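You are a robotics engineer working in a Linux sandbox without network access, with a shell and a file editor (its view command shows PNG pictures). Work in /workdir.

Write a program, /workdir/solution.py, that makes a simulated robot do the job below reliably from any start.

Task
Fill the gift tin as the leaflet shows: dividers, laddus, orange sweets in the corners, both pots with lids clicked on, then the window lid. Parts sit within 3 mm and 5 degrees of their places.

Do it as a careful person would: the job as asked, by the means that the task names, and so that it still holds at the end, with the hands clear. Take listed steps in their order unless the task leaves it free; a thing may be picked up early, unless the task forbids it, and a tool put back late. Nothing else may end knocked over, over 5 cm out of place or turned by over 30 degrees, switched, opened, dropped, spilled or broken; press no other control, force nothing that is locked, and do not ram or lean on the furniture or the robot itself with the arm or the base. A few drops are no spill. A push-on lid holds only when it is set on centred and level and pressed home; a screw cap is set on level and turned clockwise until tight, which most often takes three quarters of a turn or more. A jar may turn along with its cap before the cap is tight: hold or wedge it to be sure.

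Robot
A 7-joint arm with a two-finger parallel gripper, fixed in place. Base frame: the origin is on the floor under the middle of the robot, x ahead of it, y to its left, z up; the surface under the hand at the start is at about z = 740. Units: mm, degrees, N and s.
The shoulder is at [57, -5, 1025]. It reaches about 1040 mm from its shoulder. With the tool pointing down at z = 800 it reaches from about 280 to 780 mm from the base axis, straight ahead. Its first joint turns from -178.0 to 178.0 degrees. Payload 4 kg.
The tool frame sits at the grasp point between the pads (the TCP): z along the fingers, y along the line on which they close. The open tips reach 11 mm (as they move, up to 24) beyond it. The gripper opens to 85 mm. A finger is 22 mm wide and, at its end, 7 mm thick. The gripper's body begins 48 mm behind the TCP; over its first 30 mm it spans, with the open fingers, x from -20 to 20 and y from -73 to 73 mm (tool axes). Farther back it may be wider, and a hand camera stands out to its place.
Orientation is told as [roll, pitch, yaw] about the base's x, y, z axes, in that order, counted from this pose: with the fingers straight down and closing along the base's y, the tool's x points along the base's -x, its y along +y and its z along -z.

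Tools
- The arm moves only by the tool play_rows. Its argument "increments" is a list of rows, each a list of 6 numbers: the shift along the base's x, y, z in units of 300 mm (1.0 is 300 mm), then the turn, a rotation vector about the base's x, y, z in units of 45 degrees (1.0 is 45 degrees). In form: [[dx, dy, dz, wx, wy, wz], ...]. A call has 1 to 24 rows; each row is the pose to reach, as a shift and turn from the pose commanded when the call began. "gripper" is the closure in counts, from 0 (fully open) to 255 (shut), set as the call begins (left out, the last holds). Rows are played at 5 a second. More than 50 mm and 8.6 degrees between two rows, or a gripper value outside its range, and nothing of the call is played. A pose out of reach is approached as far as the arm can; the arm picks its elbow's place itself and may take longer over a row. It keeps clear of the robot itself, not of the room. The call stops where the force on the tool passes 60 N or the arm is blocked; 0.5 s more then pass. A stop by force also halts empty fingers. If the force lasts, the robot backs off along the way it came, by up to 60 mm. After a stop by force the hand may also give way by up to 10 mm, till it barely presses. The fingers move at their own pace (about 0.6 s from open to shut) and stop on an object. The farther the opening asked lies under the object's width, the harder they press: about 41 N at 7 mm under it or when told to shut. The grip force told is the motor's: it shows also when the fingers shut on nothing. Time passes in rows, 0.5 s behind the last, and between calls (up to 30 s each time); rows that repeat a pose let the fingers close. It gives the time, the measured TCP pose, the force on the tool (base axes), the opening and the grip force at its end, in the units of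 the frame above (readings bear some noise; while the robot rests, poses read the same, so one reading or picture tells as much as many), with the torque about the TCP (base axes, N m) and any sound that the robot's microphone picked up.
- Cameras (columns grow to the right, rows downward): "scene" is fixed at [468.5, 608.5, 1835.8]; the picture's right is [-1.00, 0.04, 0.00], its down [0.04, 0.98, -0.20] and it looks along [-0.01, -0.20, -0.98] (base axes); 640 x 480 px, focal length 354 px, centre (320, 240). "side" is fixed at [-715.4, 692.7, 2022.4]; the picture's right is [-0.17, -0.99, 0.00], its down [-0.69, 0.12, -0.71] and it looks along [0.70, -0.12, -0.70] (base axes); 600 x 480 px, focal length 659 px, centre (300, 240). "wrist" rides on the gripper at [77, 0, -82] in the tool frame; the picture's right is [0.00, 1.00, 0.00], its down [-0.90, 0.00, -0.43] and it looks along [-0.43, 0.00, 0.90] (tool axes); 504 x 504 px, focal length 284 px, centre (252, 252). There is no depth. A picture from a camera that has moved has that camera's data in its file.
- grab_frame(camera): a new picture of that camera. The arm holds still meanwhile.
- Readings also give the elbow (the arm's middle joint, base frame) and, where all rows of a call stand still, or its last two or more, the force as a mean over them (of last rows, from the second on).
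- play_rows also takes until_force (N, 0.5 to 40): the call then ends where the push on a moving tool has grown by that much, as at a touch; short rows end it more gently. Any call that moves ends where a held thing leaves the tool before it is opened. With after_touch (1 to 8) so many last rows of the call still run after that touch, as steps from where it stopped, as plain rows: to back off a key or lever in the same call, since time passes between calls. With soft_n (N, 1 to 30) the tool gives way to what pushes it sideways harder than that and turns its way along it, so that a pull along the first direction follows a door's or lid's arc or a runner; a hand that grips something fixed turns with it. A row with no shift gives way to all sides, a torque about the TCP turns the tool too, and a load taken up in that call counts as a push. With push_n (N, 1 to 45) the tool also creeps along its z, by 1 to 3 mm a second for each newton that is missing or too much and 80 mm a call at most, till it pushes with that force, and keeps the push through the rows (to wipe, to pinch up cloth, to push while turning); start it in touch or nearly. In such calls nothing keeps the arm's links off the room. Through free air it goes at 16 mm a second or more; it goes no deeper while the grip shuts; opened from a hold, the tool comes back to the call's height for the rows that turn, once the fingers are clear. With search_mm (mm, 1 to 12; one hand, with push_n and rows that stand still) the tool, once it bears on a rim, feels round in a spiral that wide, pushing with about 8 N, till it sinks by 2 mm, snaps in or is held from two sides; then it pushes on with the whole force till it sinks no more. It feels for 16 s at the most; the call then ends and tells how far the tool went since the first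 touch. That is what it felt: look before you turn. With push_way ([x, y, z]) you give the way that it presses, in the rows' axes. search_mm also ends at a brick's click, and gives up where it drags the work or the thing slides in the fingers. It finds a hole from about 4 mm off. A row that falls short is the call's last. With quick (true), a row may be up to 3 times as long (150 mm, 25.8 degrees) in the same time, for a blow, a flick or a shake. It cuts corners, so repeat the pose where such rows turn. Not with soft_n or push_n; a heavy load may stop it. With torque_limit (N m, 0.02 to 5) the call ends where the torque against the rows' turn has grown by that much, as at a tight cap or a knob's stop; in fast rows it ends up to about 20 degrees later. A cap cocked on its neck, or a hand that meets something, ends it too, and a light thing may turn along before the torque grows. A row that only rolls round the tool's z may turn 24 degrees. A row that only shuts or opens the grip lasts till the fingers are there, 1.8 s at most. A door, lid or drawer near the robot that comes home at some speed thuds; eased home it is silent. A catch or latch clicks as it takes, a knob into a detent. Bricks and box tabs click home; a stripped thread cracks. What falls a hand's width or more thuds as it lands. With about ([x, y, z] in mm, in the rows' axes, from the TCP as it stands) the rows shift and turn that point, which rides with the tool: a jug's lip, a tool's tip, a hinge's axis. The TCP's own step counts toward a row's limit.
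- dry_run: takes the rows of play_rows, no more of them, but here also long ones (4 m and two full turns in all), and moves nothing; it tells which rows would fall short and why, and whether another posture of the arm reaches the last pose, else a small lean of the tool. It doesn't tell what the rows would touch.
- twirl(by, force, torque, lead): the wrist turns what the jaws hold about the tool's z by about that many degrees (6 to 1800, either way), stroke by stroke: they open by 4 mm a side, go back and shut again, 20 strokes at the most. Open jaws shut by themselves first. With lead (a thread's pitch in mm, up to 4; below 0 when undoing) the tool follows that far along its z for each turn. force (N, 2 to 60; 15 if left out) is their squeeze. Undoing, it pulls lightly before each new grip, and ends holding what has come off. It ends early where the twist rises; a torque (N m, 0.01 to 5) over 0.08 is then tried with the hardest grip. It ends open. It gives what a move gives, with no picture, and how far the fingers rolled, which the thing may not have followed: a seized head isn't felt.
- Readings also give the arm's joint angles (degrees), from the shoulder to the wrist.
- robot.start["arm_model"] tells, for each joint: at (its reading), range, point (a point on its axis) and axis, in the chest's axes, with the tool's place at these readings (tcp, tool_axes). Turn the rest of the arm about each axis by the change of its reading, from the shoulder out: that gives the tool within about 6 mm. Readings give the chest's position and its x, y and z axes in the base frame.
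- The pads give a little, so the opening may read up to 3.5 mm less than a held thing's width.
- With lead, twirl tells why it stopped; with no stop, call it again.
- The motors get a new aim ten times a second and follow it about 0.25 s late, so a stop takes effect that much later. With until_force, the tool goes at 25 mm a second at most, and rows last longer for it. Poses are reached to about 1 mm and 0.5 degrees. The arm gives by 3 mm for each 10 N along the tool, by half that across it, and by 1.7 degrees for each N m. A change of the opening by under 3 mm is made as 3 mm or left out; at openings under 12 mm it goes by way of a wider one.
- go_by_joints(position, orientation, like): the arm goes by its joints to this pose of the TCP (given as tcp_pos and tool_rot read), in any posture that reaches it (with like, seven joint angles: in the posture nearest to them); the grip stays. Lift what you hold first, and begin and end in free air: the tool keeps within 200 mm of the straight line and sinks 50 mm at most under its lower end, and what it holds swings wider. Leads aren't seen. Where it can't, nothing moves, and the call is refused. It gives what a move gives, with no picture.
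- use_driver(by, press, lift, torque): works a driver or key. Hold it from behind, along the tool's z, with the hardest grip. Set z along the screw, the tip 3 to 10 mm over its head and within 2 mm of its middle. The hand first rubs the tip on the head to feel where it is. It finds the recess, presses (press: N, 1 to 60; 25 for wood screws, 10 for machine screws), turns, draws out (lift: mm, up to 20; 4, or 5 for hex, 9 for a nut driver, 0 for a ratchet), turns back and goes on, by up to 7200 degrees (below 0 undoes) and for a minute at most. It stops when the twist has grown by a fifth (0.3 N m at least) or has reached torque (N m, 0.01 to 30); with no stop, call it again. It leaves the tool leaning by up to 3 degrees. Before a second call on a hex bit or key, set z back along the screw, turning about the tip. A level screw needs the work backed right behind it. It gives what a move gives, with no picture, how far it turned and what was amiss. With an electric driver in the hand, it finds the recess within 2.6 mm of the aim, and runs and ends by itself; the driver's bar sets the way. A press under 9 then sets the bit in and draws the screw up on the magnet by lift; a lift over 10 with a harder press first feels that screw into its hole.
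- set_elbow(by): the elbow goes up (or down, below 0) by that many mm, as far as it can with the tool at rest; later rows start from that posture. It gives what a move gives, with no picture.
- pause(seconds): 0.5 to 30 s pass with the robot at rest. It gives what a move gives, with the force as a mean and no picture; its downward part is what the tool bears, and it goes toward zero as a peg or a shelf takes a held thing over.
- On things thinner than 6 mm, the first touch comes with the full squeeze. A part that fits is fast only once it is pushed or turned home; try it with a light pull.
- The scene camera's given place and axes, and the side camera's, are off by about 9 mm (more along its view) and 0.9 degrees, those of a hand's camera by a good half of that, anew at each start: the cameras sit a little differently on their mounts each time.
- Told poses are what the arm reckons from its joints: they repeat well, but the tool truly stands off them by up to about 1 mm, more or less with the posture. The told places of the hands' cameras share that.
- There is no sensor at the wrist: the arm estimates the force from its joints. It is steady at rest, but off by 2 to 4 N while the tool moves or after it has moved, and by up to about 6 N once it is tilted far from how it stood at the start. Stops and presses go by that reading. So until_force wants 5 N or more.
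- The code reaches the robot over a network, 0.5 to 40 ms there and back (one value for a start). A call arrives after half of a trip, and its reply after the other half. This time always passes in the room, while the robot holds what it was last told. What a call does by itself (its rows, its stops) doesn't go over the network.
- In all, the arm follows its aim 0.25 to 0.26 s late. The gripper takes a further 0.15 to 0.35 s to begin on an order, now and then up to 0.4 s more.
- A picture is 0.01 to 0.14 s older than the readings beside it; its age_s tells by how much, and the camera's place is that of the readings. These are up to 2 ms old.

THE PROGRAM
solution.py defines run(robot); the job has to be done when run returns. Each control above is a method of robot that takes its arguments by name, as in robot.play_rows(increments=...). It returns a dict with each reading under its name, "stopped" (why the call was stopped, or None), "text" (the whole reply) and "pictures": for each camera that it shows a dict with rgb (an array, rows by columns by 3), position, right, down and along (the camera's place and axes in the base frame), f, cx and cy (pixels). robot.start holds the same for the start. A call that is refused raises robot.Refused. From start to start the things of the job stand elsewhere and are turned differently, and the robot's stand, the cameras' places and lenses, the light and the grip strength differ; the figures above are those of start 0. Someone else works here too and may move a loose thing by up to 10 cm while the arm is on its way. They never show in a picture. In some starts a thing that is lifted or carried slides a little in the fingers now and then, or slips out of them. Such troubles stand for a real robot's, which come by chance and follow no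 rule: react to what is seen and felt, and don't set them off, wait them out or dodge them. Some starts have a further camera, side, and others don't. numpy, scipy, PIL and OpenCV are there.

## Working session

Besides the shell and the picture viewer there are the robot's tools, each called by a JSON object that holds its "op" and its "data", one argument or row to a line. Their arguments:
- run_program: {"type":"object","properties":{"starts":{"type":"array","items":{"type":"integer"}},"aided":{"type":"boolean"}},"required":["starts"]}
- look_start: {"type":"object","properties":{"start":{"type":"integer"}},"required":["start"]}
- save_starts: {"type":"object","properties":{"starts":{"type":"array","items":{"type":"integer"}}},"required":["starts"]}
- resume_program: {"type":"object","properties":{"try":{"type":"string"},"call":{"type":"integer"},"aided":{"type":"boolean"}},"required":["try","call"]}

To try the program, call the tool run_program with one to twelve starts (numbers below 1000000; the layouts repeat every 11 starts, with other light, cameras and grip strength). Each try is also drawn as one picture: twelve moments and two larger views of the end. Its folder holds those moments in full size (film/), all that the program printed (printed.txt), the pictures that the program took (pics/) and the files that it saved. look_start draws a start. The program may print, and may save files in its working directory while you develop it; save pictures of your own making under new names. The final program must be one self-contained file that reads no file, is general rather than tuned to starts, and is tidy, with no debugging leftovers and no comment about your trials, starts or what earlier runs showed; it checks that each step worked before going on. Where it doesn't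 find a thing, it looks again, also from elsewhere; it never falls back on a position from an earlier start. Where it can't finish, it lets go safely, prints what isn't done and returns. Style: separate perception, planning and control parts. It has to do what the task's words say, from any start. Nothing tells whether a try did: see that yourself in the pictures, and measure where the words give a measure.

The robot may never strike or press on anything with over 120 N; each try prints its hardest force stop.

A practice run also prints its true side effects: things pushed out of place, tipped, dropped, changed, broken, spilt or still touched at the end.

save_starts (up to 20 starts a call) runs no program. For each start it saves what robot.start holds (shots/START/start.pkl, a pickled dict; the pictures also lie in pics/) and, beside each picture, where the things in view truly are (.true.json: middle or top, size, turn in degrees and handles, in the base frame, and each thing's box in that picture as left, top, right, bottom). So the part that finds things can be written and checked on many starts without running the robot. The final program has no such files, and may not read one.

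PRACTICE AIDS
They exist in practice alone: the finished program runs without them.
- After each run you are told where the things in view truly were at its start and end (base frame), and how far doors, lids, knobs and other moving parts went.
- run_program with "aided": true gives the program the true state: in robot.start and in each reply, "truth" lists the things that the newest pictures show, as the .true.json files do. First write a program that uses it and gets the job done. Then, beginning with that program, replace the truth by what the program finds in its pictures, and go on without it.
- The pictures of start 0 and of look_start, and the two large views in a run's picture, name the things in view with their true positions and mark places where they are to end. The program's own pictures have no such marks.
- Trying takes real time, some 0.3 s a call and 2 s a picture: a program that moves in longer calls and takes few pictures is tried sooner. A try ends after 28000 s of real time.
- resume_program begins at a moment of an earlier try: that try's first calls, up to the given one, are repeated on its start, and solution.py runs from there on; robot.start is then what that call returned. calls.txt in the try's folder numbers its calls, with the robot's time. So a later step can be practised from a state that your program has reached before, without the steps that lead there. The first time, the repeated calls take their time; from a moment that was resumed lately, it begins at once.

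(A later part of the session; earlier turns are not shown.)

View /tmp/m1.png

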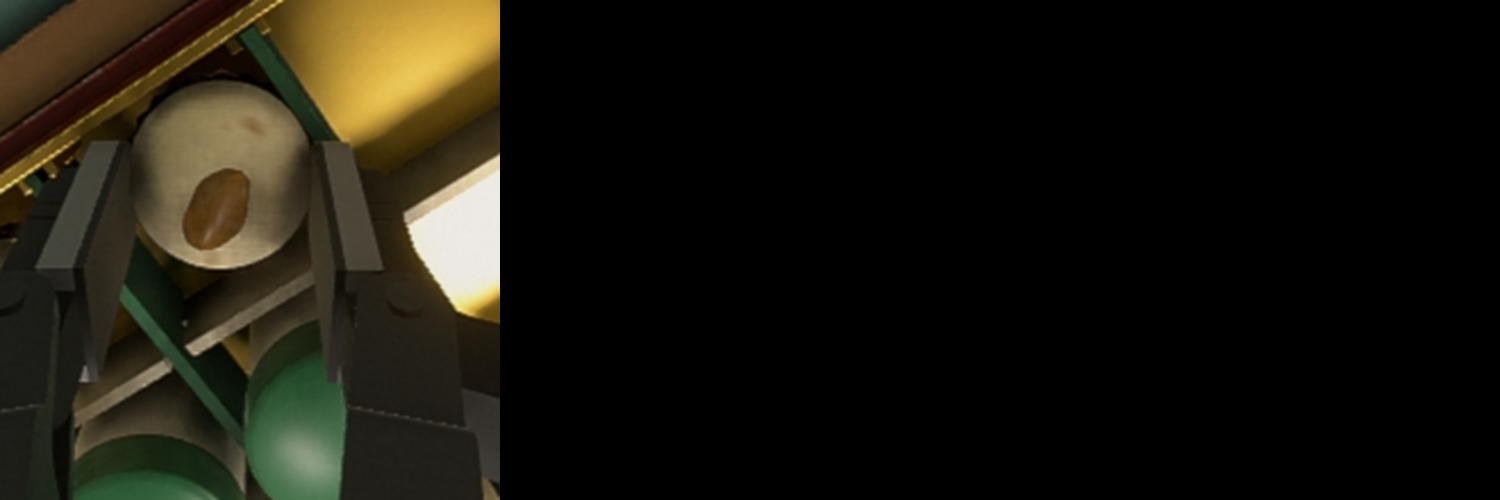

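```bash
cd /workdir; wc -l src/*; cat src/60_packer*
```

```text
    16 src/00_header.py
    89 src/10_geometry.py
    45 src/20_parts.py
   218 src/21_view.py
   156 src/22_outlines.py
    62 src/23_finders.py
   178 src/24_measuring.py
   215 src/25_strays.py
   157 src/30_planning.py
   150 src/31_grips.py
   159 src/32_rescue.py
   121 src/40_control.py
   299 src/50_bench.py
   414 src/60_packer.py
  2279 total
# ----------------------------------------------------------------------------------------------
# The job: moving the parts into the tin
# ----------------------------------------------------------------------------------------------

# A part counts as sitting in its place within these limits; they ease with each try at centring it.
TOLERANCES, HEIGHT_TOLERANCE, TILT_TOLERANCE = (1.8, 1.8, 2.2, 2.6), 2.8, 3.0
ENTRY_HEIGHT, PRESS_GAP, SPARE_TRIES = 25.0, 14.0, 16


class Packer:
    """Takes one part after the other, sets it in its place and checks it there."""

    def __init__(self, bench):
        self.bench, self.arm, self.eyes = bench, bench.arm, bench.eyes
        self.part = self.grip = self.held = None
        self.setbacks, self.reopenings, self.tried = 0, 0, []

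    def open_places(self, kind):
        taken = [part.place for part in self.bench.parts if part.kind is kind]
        return [number for number in range(len(PLACES[kind])) if number not in taken]

    def open_steps(self):
        return [kind for kind in PLACES if self.open_places(kind)]

    def place_pose(self, kind, number):
        return self.bench.tin @ PLACES[kind][number]

    def pack(self):
        """Works through the steps, going back to an earlier one if its part is found amiss."""
        tries = {kind: len(places) + SPARE_TRIES for kind, places in PLACES.items()}
        while self.open_steps():
            kind = self.open_steps()[0]
            tries[kind] -= 1
            if tries[kind] < 0:
                raise DeadEnd(f"a {kind.name} keeps going wrong")
            try:
                self.fill_place(kind)
                self.setbacks = 0
            except Mishap as mishap:
                print(f"{kind.name.capitalize()}: {mishap}.")
                self.setbacks += 1
                self.recover()

    def fill_place(self, kind):
        """Brings a part into one of the open places, or a tumbled one a stage nearer to it."""
        part, number = self.choose(kind)
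        if part.tumbled or self.setbacks % 4 == 3 or kind is WINDOW_LID and lies_in(self.bench.tin, part.pose):
            self.rescue(part, number)
            return
        in_place = is_near(part.pose, self.place_pose(kind, number)) and (kind is not POT_LID or part.clicked)
        if not in_place or not (kind.is_round or self.sits(part, number, self.look_at(kind, number))):
            if kind is WINDOW_LID:
                self.inspect()
            self.transfer(part, number, self.approach(part, number))
        self.settle(part, number)
        if kind is WINDOW_LID:
            self.look_through(part)

    def transfer(self, part, number, grip):
        self.take(part, grip)
        clicks = self.arm.clicks
        self.set_in(number, grip.spin)
        self.let_go()
        if part.kind is POT_LID:
            self.press_home(part, clicks)

    # Taking

    def choose(self, kind):
        """The next part and place: first what has tumbled or lies amiss in the tin, else the farthest part."""
        bench, numbers = self.bench, self.open_places(kind)
        part = max(bench.find(kind), key=lambda p: (-p.put_off, p.tumbled, lies_in(bench.tin, p.pose),
                                                    bench.reach.polar(p.pose[:3, 3])[0]))
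        if part.tumbled or not lies_in(bench.tin, part.pose):
            others = [p.pose for p in bench.loose(kind) if p is not part]
            return part, min(numbers, key=lambda n: any(apart(self.place_pose(kind, n), at) < 22 for at in others))
        number = min(numbers, key=lambda n: apart(self.place_pose(kind, n), part.pose))
        place_yaw = yaw_of(self.place_pose(kind, number))
        turned = 0 if kind.is_round else wrap(yaw_of(part.pose) - place_yaw, 180)
        part.pose = level(*part.pose[:3, 3], place_yaw + turned)
        return part, number

    def around(self, pose, part):
        """What the fingers have to keep clear of near a pose, when they handle this part."""
        own = [p for p in self.bench.parts if p is part and p.kind is not WINDOW_LID
               or p.kind is POT and part.kind is POT_LID and apart(p.pose, pose) < 15]
        return self.bench.obstacles(pose, own) + [Obstacle(level(*pose[:2, 3], self.bench.table), (900, 900), 0)]

    def plan(self, part, number, grips):
        place = self.place_pose(part.kind, number)
        around_place = [] if part.kind is WINDOW_LID else self.around(place, part)
        around_part = self.around(grips[0].thing, part) if grips else []
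        return plan_transfer(self.bench.reach, part.kind, grips, place, around_part, around_place)

    def standing_grip(self, part, number):
        """The grip for an upright part: higher for a divider that is hemmed in, lower for a sweet that may slip."""
        grip = self.plan(part, number, standing_grips(part.kind, part.pose))
        if grip is None:
            part.tumbled = True
            raise Mishap("it can't be taken as it stands")
        if part.kind in DIVIDERS and self.setbacks == 2:
            return replace(grip, rise=grip.handling.higher)
        if part.kind in SWEETS and grip.rise == 0 and (self.setbacks or lean_of(grip.tool) > 16):
            return replace(grip, rise=-2.0)
        return grip

    def approach(self, part, number):
        """Hovers over an upright part, measures it there and gives the grip for it."""
        bench = self.bench
        bench.travel(raised(self.standing_grip(part, number).tool, HOVER), OPEN_GAP)
        view = bench.without_leaflet(self.eyes.wrist())
        pose = confirm(part.kind, view, part.pose)
        bench.update(bench.round_parts(view, part.pose, 120))
        if pose is None:
            bench.forget(part)
            raise Mishap("it isn't where it was seen")
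        part.pose = pose
        return self.standing_grip(part, number)

    def holds(self):
        return self.grip.handling.squeeze + 1.5 < self.arm.gap < self.grip.handling.widest

    def straddle(self, tool, gap, spare=0.0):
        """Lowers the open fingers to a pose, or till they touch at most spare mm above it."""
        if self.arm.misses(tool) > 25:
            self.bench.travel(backed(tool, 45), gap)
        self.arm.feel(tool, 7, 3)
        if self.arm.misses(tool) > spare + 2.5:
            raise Mishap("the fingers met something on the way down")
        if self.arm.stopped:
            self.arm.back_off(1)

    def take(self, part, grip):
        """Shuts the fingers on a part. Beside a tumbled one they go as deep as they can."""
        arm, kind = self.arm, part.kind
        self.part, self.grip = part, grip
        spare = grip.rise if part.tumbled and kind is not WINDOW_LID else 0.0
        self.straddle(raised(grip.tool, grip.rise - spare), grip.handling.approach, spare)
        arm.grip(grip.handling.squeeze)
        if arm.stopped or not self.holds():
            raise Mishap("the fingers didn't get it")
        part.pose, part.tumbled = grip.thing, tilt_of(grip.thing) > 1
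        self.held = inverse(arm.pose) @ grip.thing
        self.held[1, 3] -= middle_of(kind, self.held)[1]
        self.bench.load = apply(self.held, hull_of(kind)[::7])

    # Rescuing

    def rescue(self, part, number):
        """Takes a part however it lies, and sets it down in a way that is better to take."""
        bench, kind = self.bench, part.kind
        if part.put_off:
            bench.forget(part)
            return
        part.tumbled = True
        grips = (edge_grips if kind in DIVIDERS else round_grips if kind.is_round else standing_grips)(kind, part.pose)
        around = [replace(obstacle, half=(obstacle.half[0] - 4,) * 2) if obstacle.is_round else obstacle
                  for obstacle in self.around(part.pose, part)]
        grip = plan_lift(bench.reach, kind, shunning(grips, self.tried), around)
        direct = self.face_grip(part, number, part.pose) if kind in DIVIDERS else None
        if direct and not (grip and grip.cost + 35 < direct.cost):
            self.tried.append(direct.tool)
            self.transfer(part, number, direct)
            self.settle(part, number)
            return
        if grip is None:
            part.put_off += 1
            raise Mishap("there is no room to take it")
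        self.tried.append(grip.tool)
        rest = self.corner_rest(part, number, grip) if kind in DIVIDERS else bench.bare_rest(kind, grip)
        if kind.is_round and grip.handling.approach < HANDLING[kind].approach:
            self.part, self.grip = part, grip
            self.pinch(kind, raised(grip.tool, drawing_rise(kind, grip, around)), HANDLING[kind].approach,
                       grip.handling.approach)
        self.take(part, grip)
        self.set_down(rest)
        bench.parts.remove(part)
        bench.examine(kind, part.pose)
        if bench.lacks(kind):
            bench.missed_at.append(rest)

    def face_grip(self, part, number, pose):
        return self.plan(part, number, shunning(face_grips(part.kind, pose), self.tried))

    def corner_rest(self, part, number, grip):
        """The pose across a corner of the tin from which a flat divider is best taken on."""
        kind, reach, options = part.kind, self.bench.reach, []
        for rest in corner_rests(self.bench.tin, np.sign(grip.thing[2, 1])):
            tool = grip.tool_at(rest)
            if reach.allows(tool, raised(tool, HOVER), most_twist=RESCUE_TWIST):
                onward = self.face_grip(part, number, rest)
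                options += [(onward.cost + reach.stretch(tool) / 50, rest)] if onward else []
        if not options:
            raise Mishap("there is no room to set it down")
        return min(options, key=lambda option: option[0])[1]

    def set_down(self, rest):
        goal = self.goal_for(rest)
        self.bench.travel(raised(goal, 25))
        self.arm.feel(raised(goal, -8), 6, 2.5)
        self.arm.back_off(0.5)
        self.let_go(max(self.grip.handling.approach, HANDLING[self.part.kind].approach))

    # Setting in

    def goal_for(self, place):
        return place @ inverse(self.held)

    def measure_held(self, view):
        """Notes how the part sits in the fingers, if it has slid."""
        kind, expected = self.part.kind, view.tool @ self.held
        if kind.is_round:
            spread = (3, 3, 3, FIXED, FIXED, FIXED)
        else:
            spread = (3, 3, 3, 2, 2, 3) if kind is WINDOW_LID else (3, 1, 1, FIXED, FIXED, 0.5)
        pose, fit = refine(kind.outline, [view], expected, spread, (8, 4, 2),
                           inside=kind.colour if kind in SWEETS else None)
        if fit.share <= 0.45 and kind is WINDOW_LID:
            raise Mishap("it hangs askew in the fingers")
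        if fit.share > 0.45 and not (kind in SWEETS and np.linalg.norm(offset(pose, expected)[:3]) < 2):
            self.held = inverse(view.tool) @ pose
        if kind.is_round:
            view.hide(apply(view.tool @ self.held, lathe([(kind.half[0], 0), (kind.half[0], kind.height)])))

    def target(self, number, spin, view=None):
        """Where the held part has to go; a pot lid goes where its pot stands in the view."""
        kind = self.part.kind
        place = self.place_pose(kind, number) @ level(0, 0, 0, spin)
        if kind is POT_LID:
            pot = next(p for p in self.bench.parts if p.kind is POT and p.place == number)
            if view is not None:
                pose, fit = refine(POT.outline, [view], pot.pose, standing(POT), (7, 3, 2))
                pot.pose = pose if fit.hits > 14 and fit.share > 0.55 else pot.pose
            place[:2, 3] = pot.pose[:2, 3]
        return place

    def set_in(self, number, spin):
        """Carries the held part over its place, looks, and sets it in; it may take several tries."""
        bench, kind = self.bench, self.part.kind
        handling = HANDLING[kind]
        for _ in range(3):
            bench.travel(raised(self.goal_for(self.target(number, spin)), handling.over))
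            view = self.eyes.wrist()
            if not self.holds():
                raise Mishap("it has left the fingers")
            self.measure_held(view)
            if kind is not WINDOW_LID:
                bench.measure_tin(view)
            place = self.target(number, spin, view)
            self.arm.move([raised(self.goal_for(place), handling.over - 2)], 5)
            lower = self.cap if kind is POT_LID else self.lower if kind.is_round else self.seat
            if lower(place):
                return
            self.arm.back_off(5)
        bench.missed_at.append(place)
        raise Mishap("it won't go into its place")

    def lower(self, place):
        """Lowers a round part into its cell as far as the fingers can follow it."""
        handling, goal = HANDLING[self.part.kind], self.goal_for(place)
        drop = rise_to_clear(goal, (handling.release, handling.width), self.around(place, self.part))
        return self.arm.feel(raised(goal, drop), 6, 2.5) < 4 and self.holds()

    def seat(self, place):
        """Lowers a close-fitting part, feeling for the way in wherever it meets an edge."""
        arm, goal = self.arm, self.goal_for(place)
        height, stalls = arm.feel(raised(goal, ENTRY_HEIGHT), 6, 2.5) + ENTRY_HEIGHT, 0
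        guided, deep_enough = (6, 12) if self.part.kind in DIVIDERS else (11, 7)
        while height > guided and stalls < 10 and self.holds():
            arm.wiggle(raised(goal, height - 3), min(1 + 0.4 * stalls, 3))
            stalls = stalls + 1 if arm.pose[2, 3] - goal[2, 3] > height - 1 else 0
            height = arm.pose[2, 3] - goal[2, 3]
        return height < 12 and self.holds() and arm.feel(raised(goal, -4)) < deep_enough

    def cap(self, place):
        """Sets a pot lid on with a light push; tells whether it has slipped over the pot's neck."""
        arm, goal, clicks = self.arm, self.goal_for(place), self.arm.clicks
        if arm.feel(raised(goal, -4)) > 9:
            return False
        arm.press(10)
        return self.holds() and (arm.clicks > clicks or arm.pose[2, 3] < goal[2, 3] + 3)

    def press_home(self, lid, clicks):
        """Presses on the middle of a pot lid with the finger tips, ever harder, unless a new click has been heard."""
        arm = self.arm
        if arm.clicks == clicks:
            rotation = arm.pose[:3, :3]
            tool = frame(raised(lid.pose, POT_LID.height)[:3, 3] - rotation[:, 2] * tip_reach(PRESS_GAP), rotation)
            tool = raised(tool, 11 * np.sin(np.radians(lean_of(tool))))
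            arm.move([raised(arm.aim, 16), raised(tool, 8)], 8)
            arm.grip(PRESS_GAP)
            arm.feel(raised(tool, -5))
            for force in (15, 22, 30, 38, 45):
                if arm.clicks == clicks:
                    arm.press(force)
            arm.back_off(8)
        lid.clicked = arm.clicks > clicks
        if not lid.clicked:
            raise Mishap("it doesn't click")

    def let_go(self, gap=None):
        self.part.pose = self.arm.pose @ self.held
        self.part.tumbled = tilt_of(self.part.pose) > 5
        self.arm.grip(gap or self.grip.handling.release)
        self.part = self.held = None
        self.bench.load = np.zeros((0, 3))

    # Checking and recovering

    def look_at(self, kind, number):
        """A view that suits a place: from straight above, or at a slant for a divider's height."""
        bench, place = self.bench, self.place_pose(kind, number)
        if kind is WINDOW_LID:
            return bench.look(place, 230)
        if kind in DIVIDERS:
            place = min((place @ level(0, side, 0) for side in (80, -80)), key=partial(apart, bench.tin))
        view = bench.look(place, 160, least_lean=16)
        bench.measure_tin(view)
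        return view

    def sits(self, part, number, view, tolerance=TOLERANCES[-1]):
        """Whether the view shows the part in its place; it is booked there or as loose accordingly."""
        place = self.place_pose(part.kind, number)
        pose = confirm(part.kind, view, place, SEATED[part.kind])
        if pose is None and part.kind.is_round:
            pose = confirm(part.kind, view, level(*part.pose[:2, 3], place[2, 3], yaw_of(place)))
        part.place = None
        if pose is None:
            self.bench.forget(part)
            raise Mishap(f"no {part.kind.name} shows in its place")
        part.pose, miss = pose, offset(place, pose)
        if np.hypot(*miss[:2]) < tolerance and abs(miss[2]) < HEIGHT_TOLERANCE and max(abs(miss[3:])) < TILT_TOLERANCE:
            part.place = number
        return part.place is not None

    def settle(self, part, number):
        """Checks a part in its place, and pushes a round one to the middle of its cell if need be."""
        kind = part.kind
        for tolerance in TOLERANCES if kind.is_round else TOLERANCES[-1:]:
            if self.sits(part, number, self.look_at(kind, number), tolerance):
                return
            if tolerance < TOLERANCES[-1]:
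                self.centre(part, self.place_pose(kind, number))
        raise Mishap("it sits off its place")

    def centre(self, part, place):
        tool, gap = plan_centring(self.bench.reach, part.kind, part.pose, place, self.around(place, part))
        if tool is None:
            raise Mishap("there is no room to centre it")
        self.pinch(part.kind, tool, gap, HANDLING[part.kind].release)

    def pinch(self, kind, tool, first_gap, last_gap):
        """Shuts the fingers on a round part and opens them again, which leaves it midway between them."""
        self.straddle(tool, first_gap)
        self.arm.grip(HANDLING[kind].squeeze)
        self.arm.grip(last_gap)

    def inspect(self):
        """A last look at the sweets and the pots before the tin is closed."""
        view = self.bench.look(self.bench.tin, 200, least_lean=16)
        self.bench.measure_tin(view)
        for part in list(self.bench.parts):
            if part.kind in (POT_LID,) + SWEETS and part.place is not None:
                place = self.place_pose(part.kind, part.place)
                pose = confirm(part.kind, view, place)
                if pose is None or apart(pose, place) > 2.3:
                    self.settle(part, part.place)

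    def look_through(self, lid):
        """Checks through the window that closing the tin hasn't shaken the sweets out of their places."""
        view = self.bench.look(self.bench.tin, 240, least_lean=16)
        for bar in WINDOW_BARS:
            view.hide(apply(lid.pose, bar))
        tin = closed_tin(view, self.bench.tin, [(kind, place) for kind in DIVIDERS for place in PLACES[kind]])
        seen = [(confirm(kind, view, tin @ place), tin @ place) for kind in SWEETS for place in PLACES[kind]]
        if self.reopenings < 3 and any(pose is not None and apart(pose, place) > 3 for pose, place in seen):
            lid.place, self.reopenings = None, self.reopenings + 1
            raise Mishap("the sweets have shifted under it")

    def recover(self):
        """Frees the hand: what it still holds goes back to where it was taken from."""
        arm, bench, part = self.arm, self.bench, self.part
        if part is None:
            return
        try:
            if self.held is not None and self.holds():
                bench.travel(raised(self.goal_for(part.pose), 45))
                if part.kind in DIVIDERS and not part.tumbled:
                    self.seat(part.pose)
                else:
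                    arm.feel(self.goal_for(part.pose), 6, 2.5)
        except Mishap as mishap:
            print(f"Putting it back: {mishap}.")
        if self.held is not None:
            part.pose = level(*(arm.pose @ self.held)[:2, 3], bench.table)
        bench.forget(part)
        arm.grip(max(arm.asked_gap, self.grip.handling.release))
        self.part = self.held = None
        bench.load = np.zeros((0, 3))


def run(robot):
    bench = Bench(robot)
    packer = Packer(bench)
    try:
        bench.survey()
        packer.pack()
        print("The tin is filled and closed.")
    except (Mishap, DeadEnd) as reason:
        print(f"Giving up: {reason}. Not done:", ", ".join(kind.name for kind in packer.open_steps()))
    try:
        bench.park()
    except Mishap as mishap:
        print(f"The hand can't be parked: {mishap}.")
```

```bash
cd /workdir; cat src/31_grips* src/32_rescue*
```

```text
# ----------------------------------------------------------------------------------------------
# Planning: places in the tin, grips and view points
# ----------------------------------------------------------------------------------------------

HOVER, SURE_RISE, POT_LID_SEAT, WINDOW_LID_SEAT = 60.0, 7.5, 26.6, 18.2


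def cells(columns, rows):
    return [level(column * CELL_PITCH, row * CELL_PITCH, TIN_FLOOR) for column in columns for row in rows]


# The steps in the order of the leaflet, each with its places in the tin's frame.
PLACES = {
    LONG_DIVIDER: cells([0], (0.5, -0.5)),
    SHORT_DIVIDER: [place @ level(0, 0, 0, 90) for place in cells((0, 1, -1), [0])],
    POT: cells((0.5, -0.5), [0]),
    POT_LID: [raised(place, POT_LID_SEAT) for place in cells((0.5, -0.5), [0])],
    LADDU: cells((0.5, -0.5), (1, -1)) + cells((1.5, -1.5), [0]),
    ORANGE: cells((1.5, -1.5), (1, -1)),
    WINDOW_LID: [level(0, 0, WINDOW_LID_SEAT)],
}


@dataclass(frozen=True)
class Handling:
    """How a kind of part is held."""

    width: float        # between the pads
    widest: float       # a wider opening means that something else is caught as well
    approach: float     # opening on the way down
    squeeze: float      # opening asked while it is held
    release: float      # opening for letting go
    tips: float         # height of the finger tips over its foot
    higher: float       # how much higher they may take it
    over: float = 30.0  # how far over its place it halts for a look
    drop: float = 0.0   # how far over its place it may be let go
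    ahead: float = 0.0  # how far ahead of its middle it is taken


HANDLING = {
    LONG_DIVIDER: Handling(3, 4.8, 16, 0, 12, 9, 6, ahead=16),
    SHORT_DIVIDER: Handling(3, 4.8, 16, 0, 12, 9, 6, ahead=-5),
    POT: Handling(39.7, 47, 54, 33, 45, 19, 9, over=41, drop=5),
    POT_LID: Handling(41.2, 48, 56, 33, 48, 1.5, 2),
    LADDU: Handling(36.5, 39.8, 52, 28, 41, 19.5, 1.5, over=41, drop=9),
    ORANGE: Handling(36.5, 39.8, 52, 28, 41, 19.5, 1.5, over=41, drop=9),
    WINDOW_LID: Handling(26, 34, 50, 0, 42, LID_HEIGHT + 3, 6, over=39),
}


def grip_pose(kind, thing, heading, lean):
    """The tool's pose for holding a thing that stands upright."""
    handling, rotation = HANDLING[kind], hand_rotation(heading, lean)
    tipped = np.sin(np.radians(lean))
    tips = thing[:3, 3] + turn("z", heading) @ (handling.ahead + 12 * tipped, 0, handling.tips + 11 * tipped)
    return frame(tips - rotation[:, 2] * tip_reach(handling.width), rotation)


def rise_to_clear(tool, gaps, obstacles, margin=1.2):
    """How far the hand has to rise so that its fingers can move between two openings."""
    points = apply(tool, np.vstack([hand_points(max(gaps)), finger_points(min(gaps))]))
    return intrusion(points - UP * margin, obstacles, margin)


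def is_near(thing, place):
    """Whether a thing stands so near its place that it only has to be shifted."""
    return np.linalg.norm(thing[:3, 3] - place[:3, 3]) < 9 and abs(wrap(yaw_of(thing) - yaw_of(place))) < 5


@dataclass
class Grip:
    """A way to take a part."""

    cost: float
    tool: np.ndarray
    thing: np.ndarray   # the part's pose once the fingers have shut on it
    handling: Handling
    rise: float = 0.0   # how much higher the fingers have to stay
    spin: float = 0.0   # by how much the part is to end turned in its place

    def tool_at(self, place):
        """The tool's pose that brings the held part to a place."""
        return place @ inverse(self.thing) @ raised(self.tool, self.rise)


def standing_grips(kind, thing):
    """Grips from above. The window lid may be taken askew: its knob then turns into line with the pads."""
    sides = range(0, 360, 90 if kind is WINDOW_LID else 15 if kind.is_round else 180)
    turned = {skew: thing @ level(0, 0, 0, skew) for skew in (range(-24, 25, 4) if kind is WINDOW_LID else [0])}
    return [Grip(0.4 * lean + abs(skew), pose @ grip_pose(kind, np.eye(4), side, lean), pose, HANDLING[kind])
            for lean in range(0, 64, 3) for side in sides for skew, pose in turned.items()]


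def with_room(reach, grip, around, most_twist=HEADING_RANGE):
    """The grip with the rise that its fingers need; None if it is out of reach or there is no room."""
    if not reach.allows(grip.tool, backed(grip.tool, HOVER), most_twist=most_twist):
        return None
    rolled, rise = abs(grip.tool[2, 1]), 0.0
    for back in (0, 9, 18, 30, 45) if rolled > 0.1 else [0]:
        rise = max(rise, rise_to_clear(backed(grip.tool, back), (grip.handling.approach, grip.handling.width), around))
        if rise > grip.handling.higher or rise * rolled > 1.5:
            return None
    cost = 2 * rise + 12 * max(rise - SURE_RISE, 0) + abs(reach.twist(grip.tool)) / 90
    return replace(grip, cost=grip.cost + cost, rise=rise)


def plan_transfer(reach, kind, grips, place, around_thing, around_place):
    """The best of these grips for setting a part in its place; None if none will do."""
    handling, best = HANDLING[kind], None
    for grip in sorted(grips, key=lambda grip: grip.cost):
        if best and grip.cost > best.cost:
            break
        grip = with_room(reach, grip, around_thing)
        if grip is None:
            continue
        for spin in [0] if is_near(grip.thing, place) else range(0, 360, 15 if kind.is_round else 180):
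            tool = grip.tool_at(place @ level(0, 0, 0, spin))
            cost = grip.cost + abs(reach.twist(tool) - 15) / 90 + (4 if spin and kind.is_round else 0)
            if (best and cost > best.cost) or not reach.allows(tool, raised(tool, HOVER)):
                continue
            drop = rise_to_clear(tool, (handling.release, handling.width), around_place)
            if drop <= handling.drop and not (best and cost + drop > best.cost):
                best = replace(grip, cost=cost + drop, spin=spin)
    return best


def plan_centring(reach, kind, thing, place, around):
    """The tool's pose and opening for shutting the fingers on a round part so that it slides to its place."""
    handling, miss, best = HANDLING[kind], offset(place, thing)[:3], (np.inf, None, None)
    for lean, heading in itertools.product(range(0, 40, 6), range(0, 360, 15)):
        tool = grip_pose(kind, place, yaw_of(place) + heading, lean)
        pushed, left = abs(miss @ tool[:3, 1]), abs(miss @ np.cross(UP, tool[:3, 1]))
        gap = handling.width + 2 * pushed + 4
        cost = left + 0.03 * lean + abs(reach.twist(tool)) / 400
        if cost < best[0] and reach.allows(tool, raised(tool, HOVER)):
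            rise = rise_to_clear(tool, (gap, handling.width), around)
            if rise < handling.higher + 6 and cost + 0.1 * rise < best[0]:
                best = cost + 0.1 * rise, raised(tool, rise), gap
    return best[1:]


def view_pose(reach, mount, target, distance, heading, is_clear, least_lean=10):
    """A tool pose from which the hand camera sees the target, clear of the fingers."""
    sight = mount[:3, :3] @ unit([0, -0.18, 1])
    for shorter, lean in itertools.product((1, 0.8, 0.6), range(least_lean, 66, 3)):
        rotation = hand_rotation(heading, lean)
        tool = frame(target - rotation @ (mount[:3, 3] + sight * distance / shorter), rotation)
        if reach.allows(tool) and is_clear(tool):
            return tool
    return None
# ----------------------------------------------------------------------------------------------
# Planning: getting hold of a tumbled part. A round one or the window lid is stood on the bare
# table. A flat divider is laid across a corner of the tin, where its faces can be taken. A tin
# that has been lifted along with a part is shoved back into its frame.
# ----------------------------------------------------------------------------------------------

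LEAN_RANGE, RESCUE_TWIST, TIPPING_ANGLE = (-10, 70), 165, 32
BY_EDGES = Handling(DIVIDER_HEIGHT, 28, 32, 12, 28, -2, 5)


def righting_lean(rotation, thing):
    """The lean at which a hand that took the thing with this rotation holds it most upright."""
    x, _, z = rotation.T @ thing[:3, 2]
    return float(np.clip(np.degrees(np.arctan2(x, -z)), *LEAN_RANGE))


def tilt_left(rotation, thing):
    return tilt_of(hand_rotation(0, righting_lean(rotation, thing)) @ rotation.T @ thing[:3, :3])


def stays_lying(kind, rotation, thing):
    """Whether a lying sweet can't be stood up from this grip, but only be brought to a handier place."""
    return kind in SWEETS and tilt_of(thing) < 135 and tilt_left(rotation, thing) > TIPPING_ANGLE


def round_grips(kind, thing):
    """Grips across a round part's axis; a sweet may also be taken by its ends.

    Those with a tight opening need the part drawn between the fingers first.
    """
    wide = replace(HANDLING[kind], higher=11)
    tight = replace(wide, approach=wide.width + 3.5)
    shifts = [np.array([x, y, 0]) for x in span(6, 3) for y in span(6, 1.5) if np.hypot(x, y) < 7]
    grips = []
    for heading, lean in itertools.product(range(0, 360, 10), range(-24, 61, 12)):
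        rotation = hand_rotation(heading, lean)
        endwise, left = abs(rotation[:, 1] @ thing[:3, 2]), tilt_left(rotation, thing)
        if endwise > 0.3 and not (kind in SWEETS and endwise > 0.95):
            continue
        cost = 30 + 10 * endwise if stays_lying(kind, rotation, thing) else 0.3 * left + max(left - 18, 0)
        cost += 0.1 * abs(lean)
        tool = frame(middle_of(kind, thing) + rotation[:, 2] * (5 - tip_reach(wide.width)), rotation)
        grips.append(Grip(cost, tool, thing, wide))
        for shift in shifts:
            ahead, aside = (turn("z", heading) * shift).T[:2]
            grips.append(Grip(cost + 3 + 0.5 * np.linalg.norm(shift), shifted(tool, ahead + aside),
                              shifted(thing, aside), tight))
    return grips


def face_grips(kind, thing):
    """Grips on a divider's faces; askew ones turn it about its foot as the fingers shut."""
    grips = []
    for skew, along, side, lean in itertools.product(span(30, 10), span(kind.half[0] - 16, 5), (0, 180), (0, 12, 24)):
        turned = thing @ frame(rotation=turn("x", skew))
        tool = turned @ grip_pose(kind, level(along, 0, 0), side, lean)
        if abs(roll_of(tool)) < 65 and tool[2, 2] < 0:
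            handling = replace(HANDLING[kind], approach=20 + 0.4 * abs(skew))
            cost = 0.3 * abs(skew) + 0.2 * abs(roll_of(tool)) + 0.05 * abs(along) + 0.4 * lean
            grips.append(Grip(cost, tool, turned, handling))
    return grips


def edge_grips(kind, thing):
    """Grips on the long edges of a divider that lies flat."""
    length, across = thing[:3, 0], thing[:3, 2]
    if abs(across[2]) < 0.2:
        across = unit(np.cross(UP, length)) * np.sign(np.cross(UP, length) @ across)
    rotation = np.c_[length, np.cross(across, length), across]
    thing = frame(middle_of(kind, thing) - across * DIVIDER_HEIGHT / 2, rotation)
    face = thing @ frame(UP * DIVIDER_HEIGHT / 2, turn("x", -90 * np.sign(thing[2, 1])))
    grips = []
    for along, side, lean in itertools.product(span(kind.half[0] - 6, 5), (0, 180), range(0, 37, 6)):
        hand = hand_rotation(side, lean)
        tips = np.array([along, 0, BY_EDGES.tips - DIVIDER_THICKNESS / 2 + 11 * np.sin(np.radians(lean))])
        tool = face @ frame(tips - hand[:, 2] * tip_reach(BY_EDGES.width), hand)
        grips.append(Grip(0.1 * abs(along) + 0.4 * lean, tool, thing, BY_EDGES))
    return grips if abs(across[2]) < 0.7 else []


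def shunning(grips, tried):
    """The grips, with those dearer that are like one that has been tried."""
    def repeats(grip):
        return sum(np.all(np.abs(offset(grip.tool, tool)) < (30, 30, 30, 8, 8, 8)) for tool in tried)

    return [replace(grip, cost=grip.cost + 10 * repeats(grip)) for grip in grips]


def drawing_rise(kind, grip, around):
    """How much higher the fingers have to stay while they draw a round part between them."""
    return max(rise_to_clear(grip.tool, (HANDLING[kind].approach, grip.handling.width), around), grip.rise)


def takes_cleanly(kind, grip, around):
    """Whether the fingers can draw a round part between them, and shut on nothing else."""
    def rise_over(ys):
        points = box_corners(span(11, 2.75), np.r_[ys, -ys], [tip_reach(grip.handling.approach)])
        return intrusion(apply(grip.tool, points), around, 0.3)

    inner = grip.handling.approach / 2
    between, under = rise_over(np.arange(0, inner + 1)), rise_over(inner + np.array([2, 3.5, 5]))
    return between < under + 1.5 and drawing_rise(kind, grip, around) < 15


def plan_lift(reach, kind, grips, around):
    """The best of these grips; None if none will do."""
    best = None
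    for grip in sorted(grips, key=lambda grip: grip.cost):
        if best and grip.cost > best.cost:
            break
        grip = with_room(reach, grip, around, RESCUE_TWIST)
        if grip and not (best and grip.cost > best.cost) and (not kind.is_round or takes_cleanly(kind, grip, around)):
            best = grip
    return best


def plan_shove(reach, tin, seat, around):
    """The poses from and to which the shut fingers shove a perched tin toward its seat; None if there is no room."""
    best = (0.0, None)
    for axis, side, along, lean in itertools.product((0, 1), (1, -1), (0, 0.6, -0.6), range(0, 40, 12)):
        on_wall = (np.eye(3)[axis] * side + np.eye(3)[1 - axis] * along) * (*TIN_OUTSIDE, 0) + UP * (RIM_HEIGHT - 6)
        outward, goal = seat[:3, axis] * side, apply(seat, on_wall)
        excess = (apply(tin, on_wall) - goal) @ outward
        rotation = hand_rotation(reach.polar(goal)[1], lean)
        tips = finger_points(0) @ rotation.T
        tips = tips[tips[:, 2] < tips[:, 2].min() + 10]
        touch = frame(goal - UP * tips[:, 2].min() - outward * (tips @ outward).min(), rotation)
        start, end = shifted(touch, outward * (excess + 8)), shifted(touch, outward * -3)
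        gain = excess - abs(along) - 0.02 * lean
        if gain > best[0] and reach.allows(start, end) and rise_to_clear(start, [0], around) == 0:
            best = gain, (start, end)
    return best[1]


def corner_rests(tin, face_up):
    """Poses of a divider that lies across a corner of the tin, with its top toward the corner."""
    for corner in box_corners((1, -1), (1, -1), [0]):
        outward, normal = unit(corner), UP * face_up
        foot = corner * (*TIN_OUTSIDE, 0) - 46 * outward + UP * (RIM_HEIGHT + DIVIDER_THICKNESS / 2)
        for side in (1, -1):
            yield tin @ frame(foot, np.c_[np.cross(normal, outward), normal, outward]) @ level(side * 15, 0, 0)


def table_rests(reach, kind, grip, table):
    """Poses on the table in which the held part stands as upright as may be, the handiest first."""
    lying, rests = stays_lying(kind, grip.tool[:3, :3], grip.thing), []
    lean = lean_of(grip.tool) if lying else righting_lean(grip.tool[:3, :3], grip.thing)
    for radius, bearing, twist in itertools.product(range(340, 900, 30), span(100, 4), span(90, 30)):
        rotation = hand_rotation(bearing + twist, lean) @ grip.tool[:3, :3].T @ grip.thing[:3, :3]
        rest = frame(reach.point(radius, bearing, table), rotation)
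        rest = raised(rest, table - apply(rest, hull_of(kind))[:, 2].min())
        tool = grip.tool_at(rest)
        if reach.allows(tool, raised(tool, HOVER)):
            if lying:
                unhandy = abs(radius - 460) + abs(wrap(bearing_of(rest[:3, 2]) - bearing))
            else:
                unhandy = abs(reach.stretch(tool) - 500)
            rests.append((apart(rest, grip.thing) + 3 * unhandy + abs(twist) * (1 + abs(lean) / 5), rest))
    return [rest for _, rest in sorted(rests, key=lambda entry: entry[0])]
```

```bash
cd /workdir; cat src/40_control* src/20_parts*
```

```text
# ----------------------------------------------------------------------------------------------
# Control
# ----------------------------------------------------------------------------------------------

ROW_UNITS, ROWS_PER_CALL, ROW_TURN = np.repeat([300.0, 45.0], 3), 24, 8.0
DOWN, GIVE_PER_NEWTON = [0.0, 0.0, -1.0], 0.3


class Mishap(Exception):
    """A step went wrong; it may be tried again."""


class DeadEnd(Exception):
    """The job can't be finished."""


class Arm:
    """The robot's moves and its latest readings."""

    def __init__(self, robot):
        self.robot = robot
        self.asked_gap = OPEN_GAP
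        self.clicks = 0
        self._note(robot.start)
        self.aim = self.pose

    def _note(self, reply):
        rotation = Rotation.from_euler("xyz", reply["tool_rot"], degrees=True).as_matrix()
        self.pose = frame(reply["tcp_pos"], rotation @ TOOL_DOWN)
        self.joints, self.gap = reply["joint angles"], reply["finger_gap"]
        self.force, self.stopped = np.array(reply["contact_force"]), reply["stopped"]
        self.clicks += bool(re.search(r"heard:.*(snap|click)", reply["text"]))

    def _play(self, poses, **options):
        """Plays rows. They count from the commanded pose, of which aim is the running estimate."""
        rows = [(offset(self.aim, pose) / ROW_UNITS).tolist() for pose in poses]
        closure = int(np.clip(round(255 * (1 - self.asked_gap / OPEN_GAP)), 0, 255))
        try:
            self._note(self.robot.play_rows(increments=rows, gripper=closure, **options))
        except self.robot.Refused as refusal:
            raise Mishap(f"a move was refused ({refusal})") from refusal
        miss = offset(poses[-1], self.pose)
        self.aim = moved(poses[-1], np.where(np.abs(miss) < 1.3, 0.3 * miss, miss))

    def _follow(self, waypoints, step, **options):
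        while waypoints:
            poses = []
            for start, goal in itertools.pairwise([self.aim] + waypoints):
                way = offset(start, goal)
                count = int(max(np.linalg.norm(way[:3]) / step, np.linalg.norm(way[3:]) / min(ROW_TURN, step))) + 1
                poses += [moved(start, way * (i + 1) / count) for i in range(count)]
            self._play(poses[:ROWS_PER_CALL], **options)
            waypoints = [] if self.stopped else poses[ROWS_PER_CALL:]
            if waypoints and self.misses(poses[ROWS_PER_CALL - 1]) > 15:
                raise Mishap("the arm fell behind its way")

    def misses(self, pose):
        return np.abs(offset(self.pose, pose)).max()

    def move(self, waypoints, step=45.0, gap=None):
        """Goes through the waypoints in free air, in rows of at most step mm."""
        self.asked_gap = self.asked_gap if gap is None else gap
        for way in (waypoints, waypoints[-1:]):
            self._follow(way, step)
            if self.stopped:
                raise Mishap(self.stopped)
            if self.misses(waypoints[-1]) < 2:
                return
        if self.misses(waypoints[-1]) > 6:
            raise Mishap("the arm fell short of its goal")

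    @property
    def wound_up(self):
        """Whether the elbow hangs far to one side or the wrist has turned over."""
        return max(abs(self.joints[2]), abs(self.joints[4])) > 75

    def swing(self, pose, wrist_bend):
        """Goes by the joints to a pose in free air, with the elbow up; stays put if there is no way."""
        orientation = Rotation.from_matrix(pose[:3, :3] @ TOOL_DOWN).as_euler("xyz", degrees=True)
        posture = [float(bearing_of(pose[:3, 3])), 15, 0, 100, 0, wrist_bend, 0]
        with suppress(self.robot.Refused):
            self._note(self.robot.go_by_joints(position=pose[:3, 3].tolist(), orientation=orientation.tolist(),
                                               like=posture))
            self.aim = self.pose

    def rest(self, seconds=0.5):
        self._note(self.robot.pause(seconds=seconds))

    def grip(self, gap):
        """Sets the opening and waits for the fingers."""
        self.asked_gap = gap
        self._play([self.aim] * 3)

    def feel(self, goal, force=6.0, step=1.5):
        """Creeps toward the goal till it touches something; tells how far above the goal it ends."""
        self._follow([goal], step, until_force=force)
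        return self.pose[2, 3] - goal[2, 3]

    def wiggle(self, goal, radius):
        """Sinks to the goal in two small circles, so that a part that bears on an edge slips past it."""
        above = self.aim[2, 3] - goal[2, 3]
        poses = [moved(goal, np.r_[turn("z", 45 * row)[:2, 0] * radius, above * max(1 - row / 8, 0),
                                   0, 0, 0.3 * radius * np.sin(row * np.pi / 8)]) for row in range(1, 17)]
        self._play(poses + [goal])
        if self.stopped:
            raise Mishap(self.stopped)
        self.aim = goal

    def press(self, force):
        """Pushes straight down; the arm's sideways give is made up for afterwards."""
        start = self.pose
        self._play([self.aim] * 6, push_n=force, push_way=DOWN)
        self._play([shifted(self.aim, offset(self.pose, start)[:3] * (1, 1, 0))] * 3, push_n=force, push_way=DOWN)

    def back_off(self, height):
        """Takes a push off and rises by that height."""
        goal = raised(self.pose, height)
        for _ in range(5):
            self._follow([raised(goal, GIVE_PER_NEWTON * max(self.force[2] - 3, 0))], 5)
            if self.pose[2, 3] > goal[2, 3] - 1:
                return
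# ----------------------------------------------------------------------------------------------
# Sizes of the gripper and of the parts
# ----------------------------------------------------------------------------------------------

OPEN_GAP = 85.2
CAMERA_MOUNT = frame((76.9, 0, -81.5), turn("y", -25.5) @ turn("z", 90))

# A thing's frame stands in the middle of its foot, x along its length. Pairs are half sizes.
TABLE_HEIGHT = 740.0
TIN_INSIDE, TIN_OUTSIDE, RIM_HEIGHT, TIN_FLOOR, CELL_PITCH = (102.0, 76.55), (104.95, 79.5), 32.8, 9.6, 51.0
FRAME_HALF, FRAME_HEIGHT = (124.64, 99.15), 12.2
RACK_HALF, RACK_HEIGHT, RACK_FLOOR, RACK_SLOTS = (50.2, 65.9), 18.8, 12.0, (-54, -27, 0, 27, 54)
LID_HALF, LID_HEIGHT, WINDOW_HALF, RIBBON_HALF = (109.57, 83.98), 36.6, (88.39, 62.74), 7.17
BOW_HALF, BOW_TOP, KNOB_TOP = (45.0, 9.0), 43.5, 55.0
WINDOW_BARS = [box_corners(xs, ys, (LID_HEIGHT - 2, LID_HEIGHT)) for side in np.array([[1], [-1]]) for xs, ys in (
    (side * (WINDOW_HALF[0], LID_HALF[0]), (-LID_HALF[1], LID_HALF[1])),
    ((-LID_HALF[0], LID_HALF[0]), side * (WINDOW_HALF[1], LID_HALF[1])),
    (side * (0, RIBBON_HALF), (-LID_HALF[1], LID_HALF[1])))]
LEAFLET_HALF, LEAFLET_DEPTH, LEAFLET_HEIGHT = 210.0, 150.0, 257.0
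LEAFLET_FACE = np.array([(side * LEAFLET_HALF, up * LEAFLET_DEPTH, up * LEAFLET_HEIGHT)
                         for side in (-1, 1) for up in (0, 1)])
DIVIDER_THICKNESS, DIVIDER_HEIGHT, TRAY_FLOOR = 3.0, 20.0, 4.0


def lies_in(tin, pose):
    return bool(np.all(np.abs((inverse(tin) @ pose)[:2, 3]) < TIN_OUTSIDE))


def tip_reach(gap):
    """How far the finger tips stand beyond the TCP at this opening."""
    return float(np.interp(gap, (8.4, 25.1, 45.2, 65.4, OPEN_GAP), (24.2, 23.8, 21.7, 17.7, 11.2)))


def gripper_solids(gap):
    """Convex pieces, in the tool frame, that together enclose the fingers and the palm."""
    tip, solids = tip_reach(gap), [box_corners((-38, 20), (-38, 38), (-78, -49))]
    for side in (-1, 1):
        solids.append(box_corners((-11, 11), side * (gap / 2 + np.array([0, 7.0])), (tip - 38, tip)))
        knuckle = box_corners((-14, 14), side * (gap / 2 + np.array([1, 21.0])), [tip - 36])
        back = box_corners((-8, 8), side * (gap / 2 + np.array([7, 11.0])), [tip - 6])
        root = box_corners((-19, 19), side * np.array([8.0, 50 + gap / 4]), [-72])
        solids += [np.vstack([back, knuckle]), np.vstack([knuckle, root])]
    return solids
```

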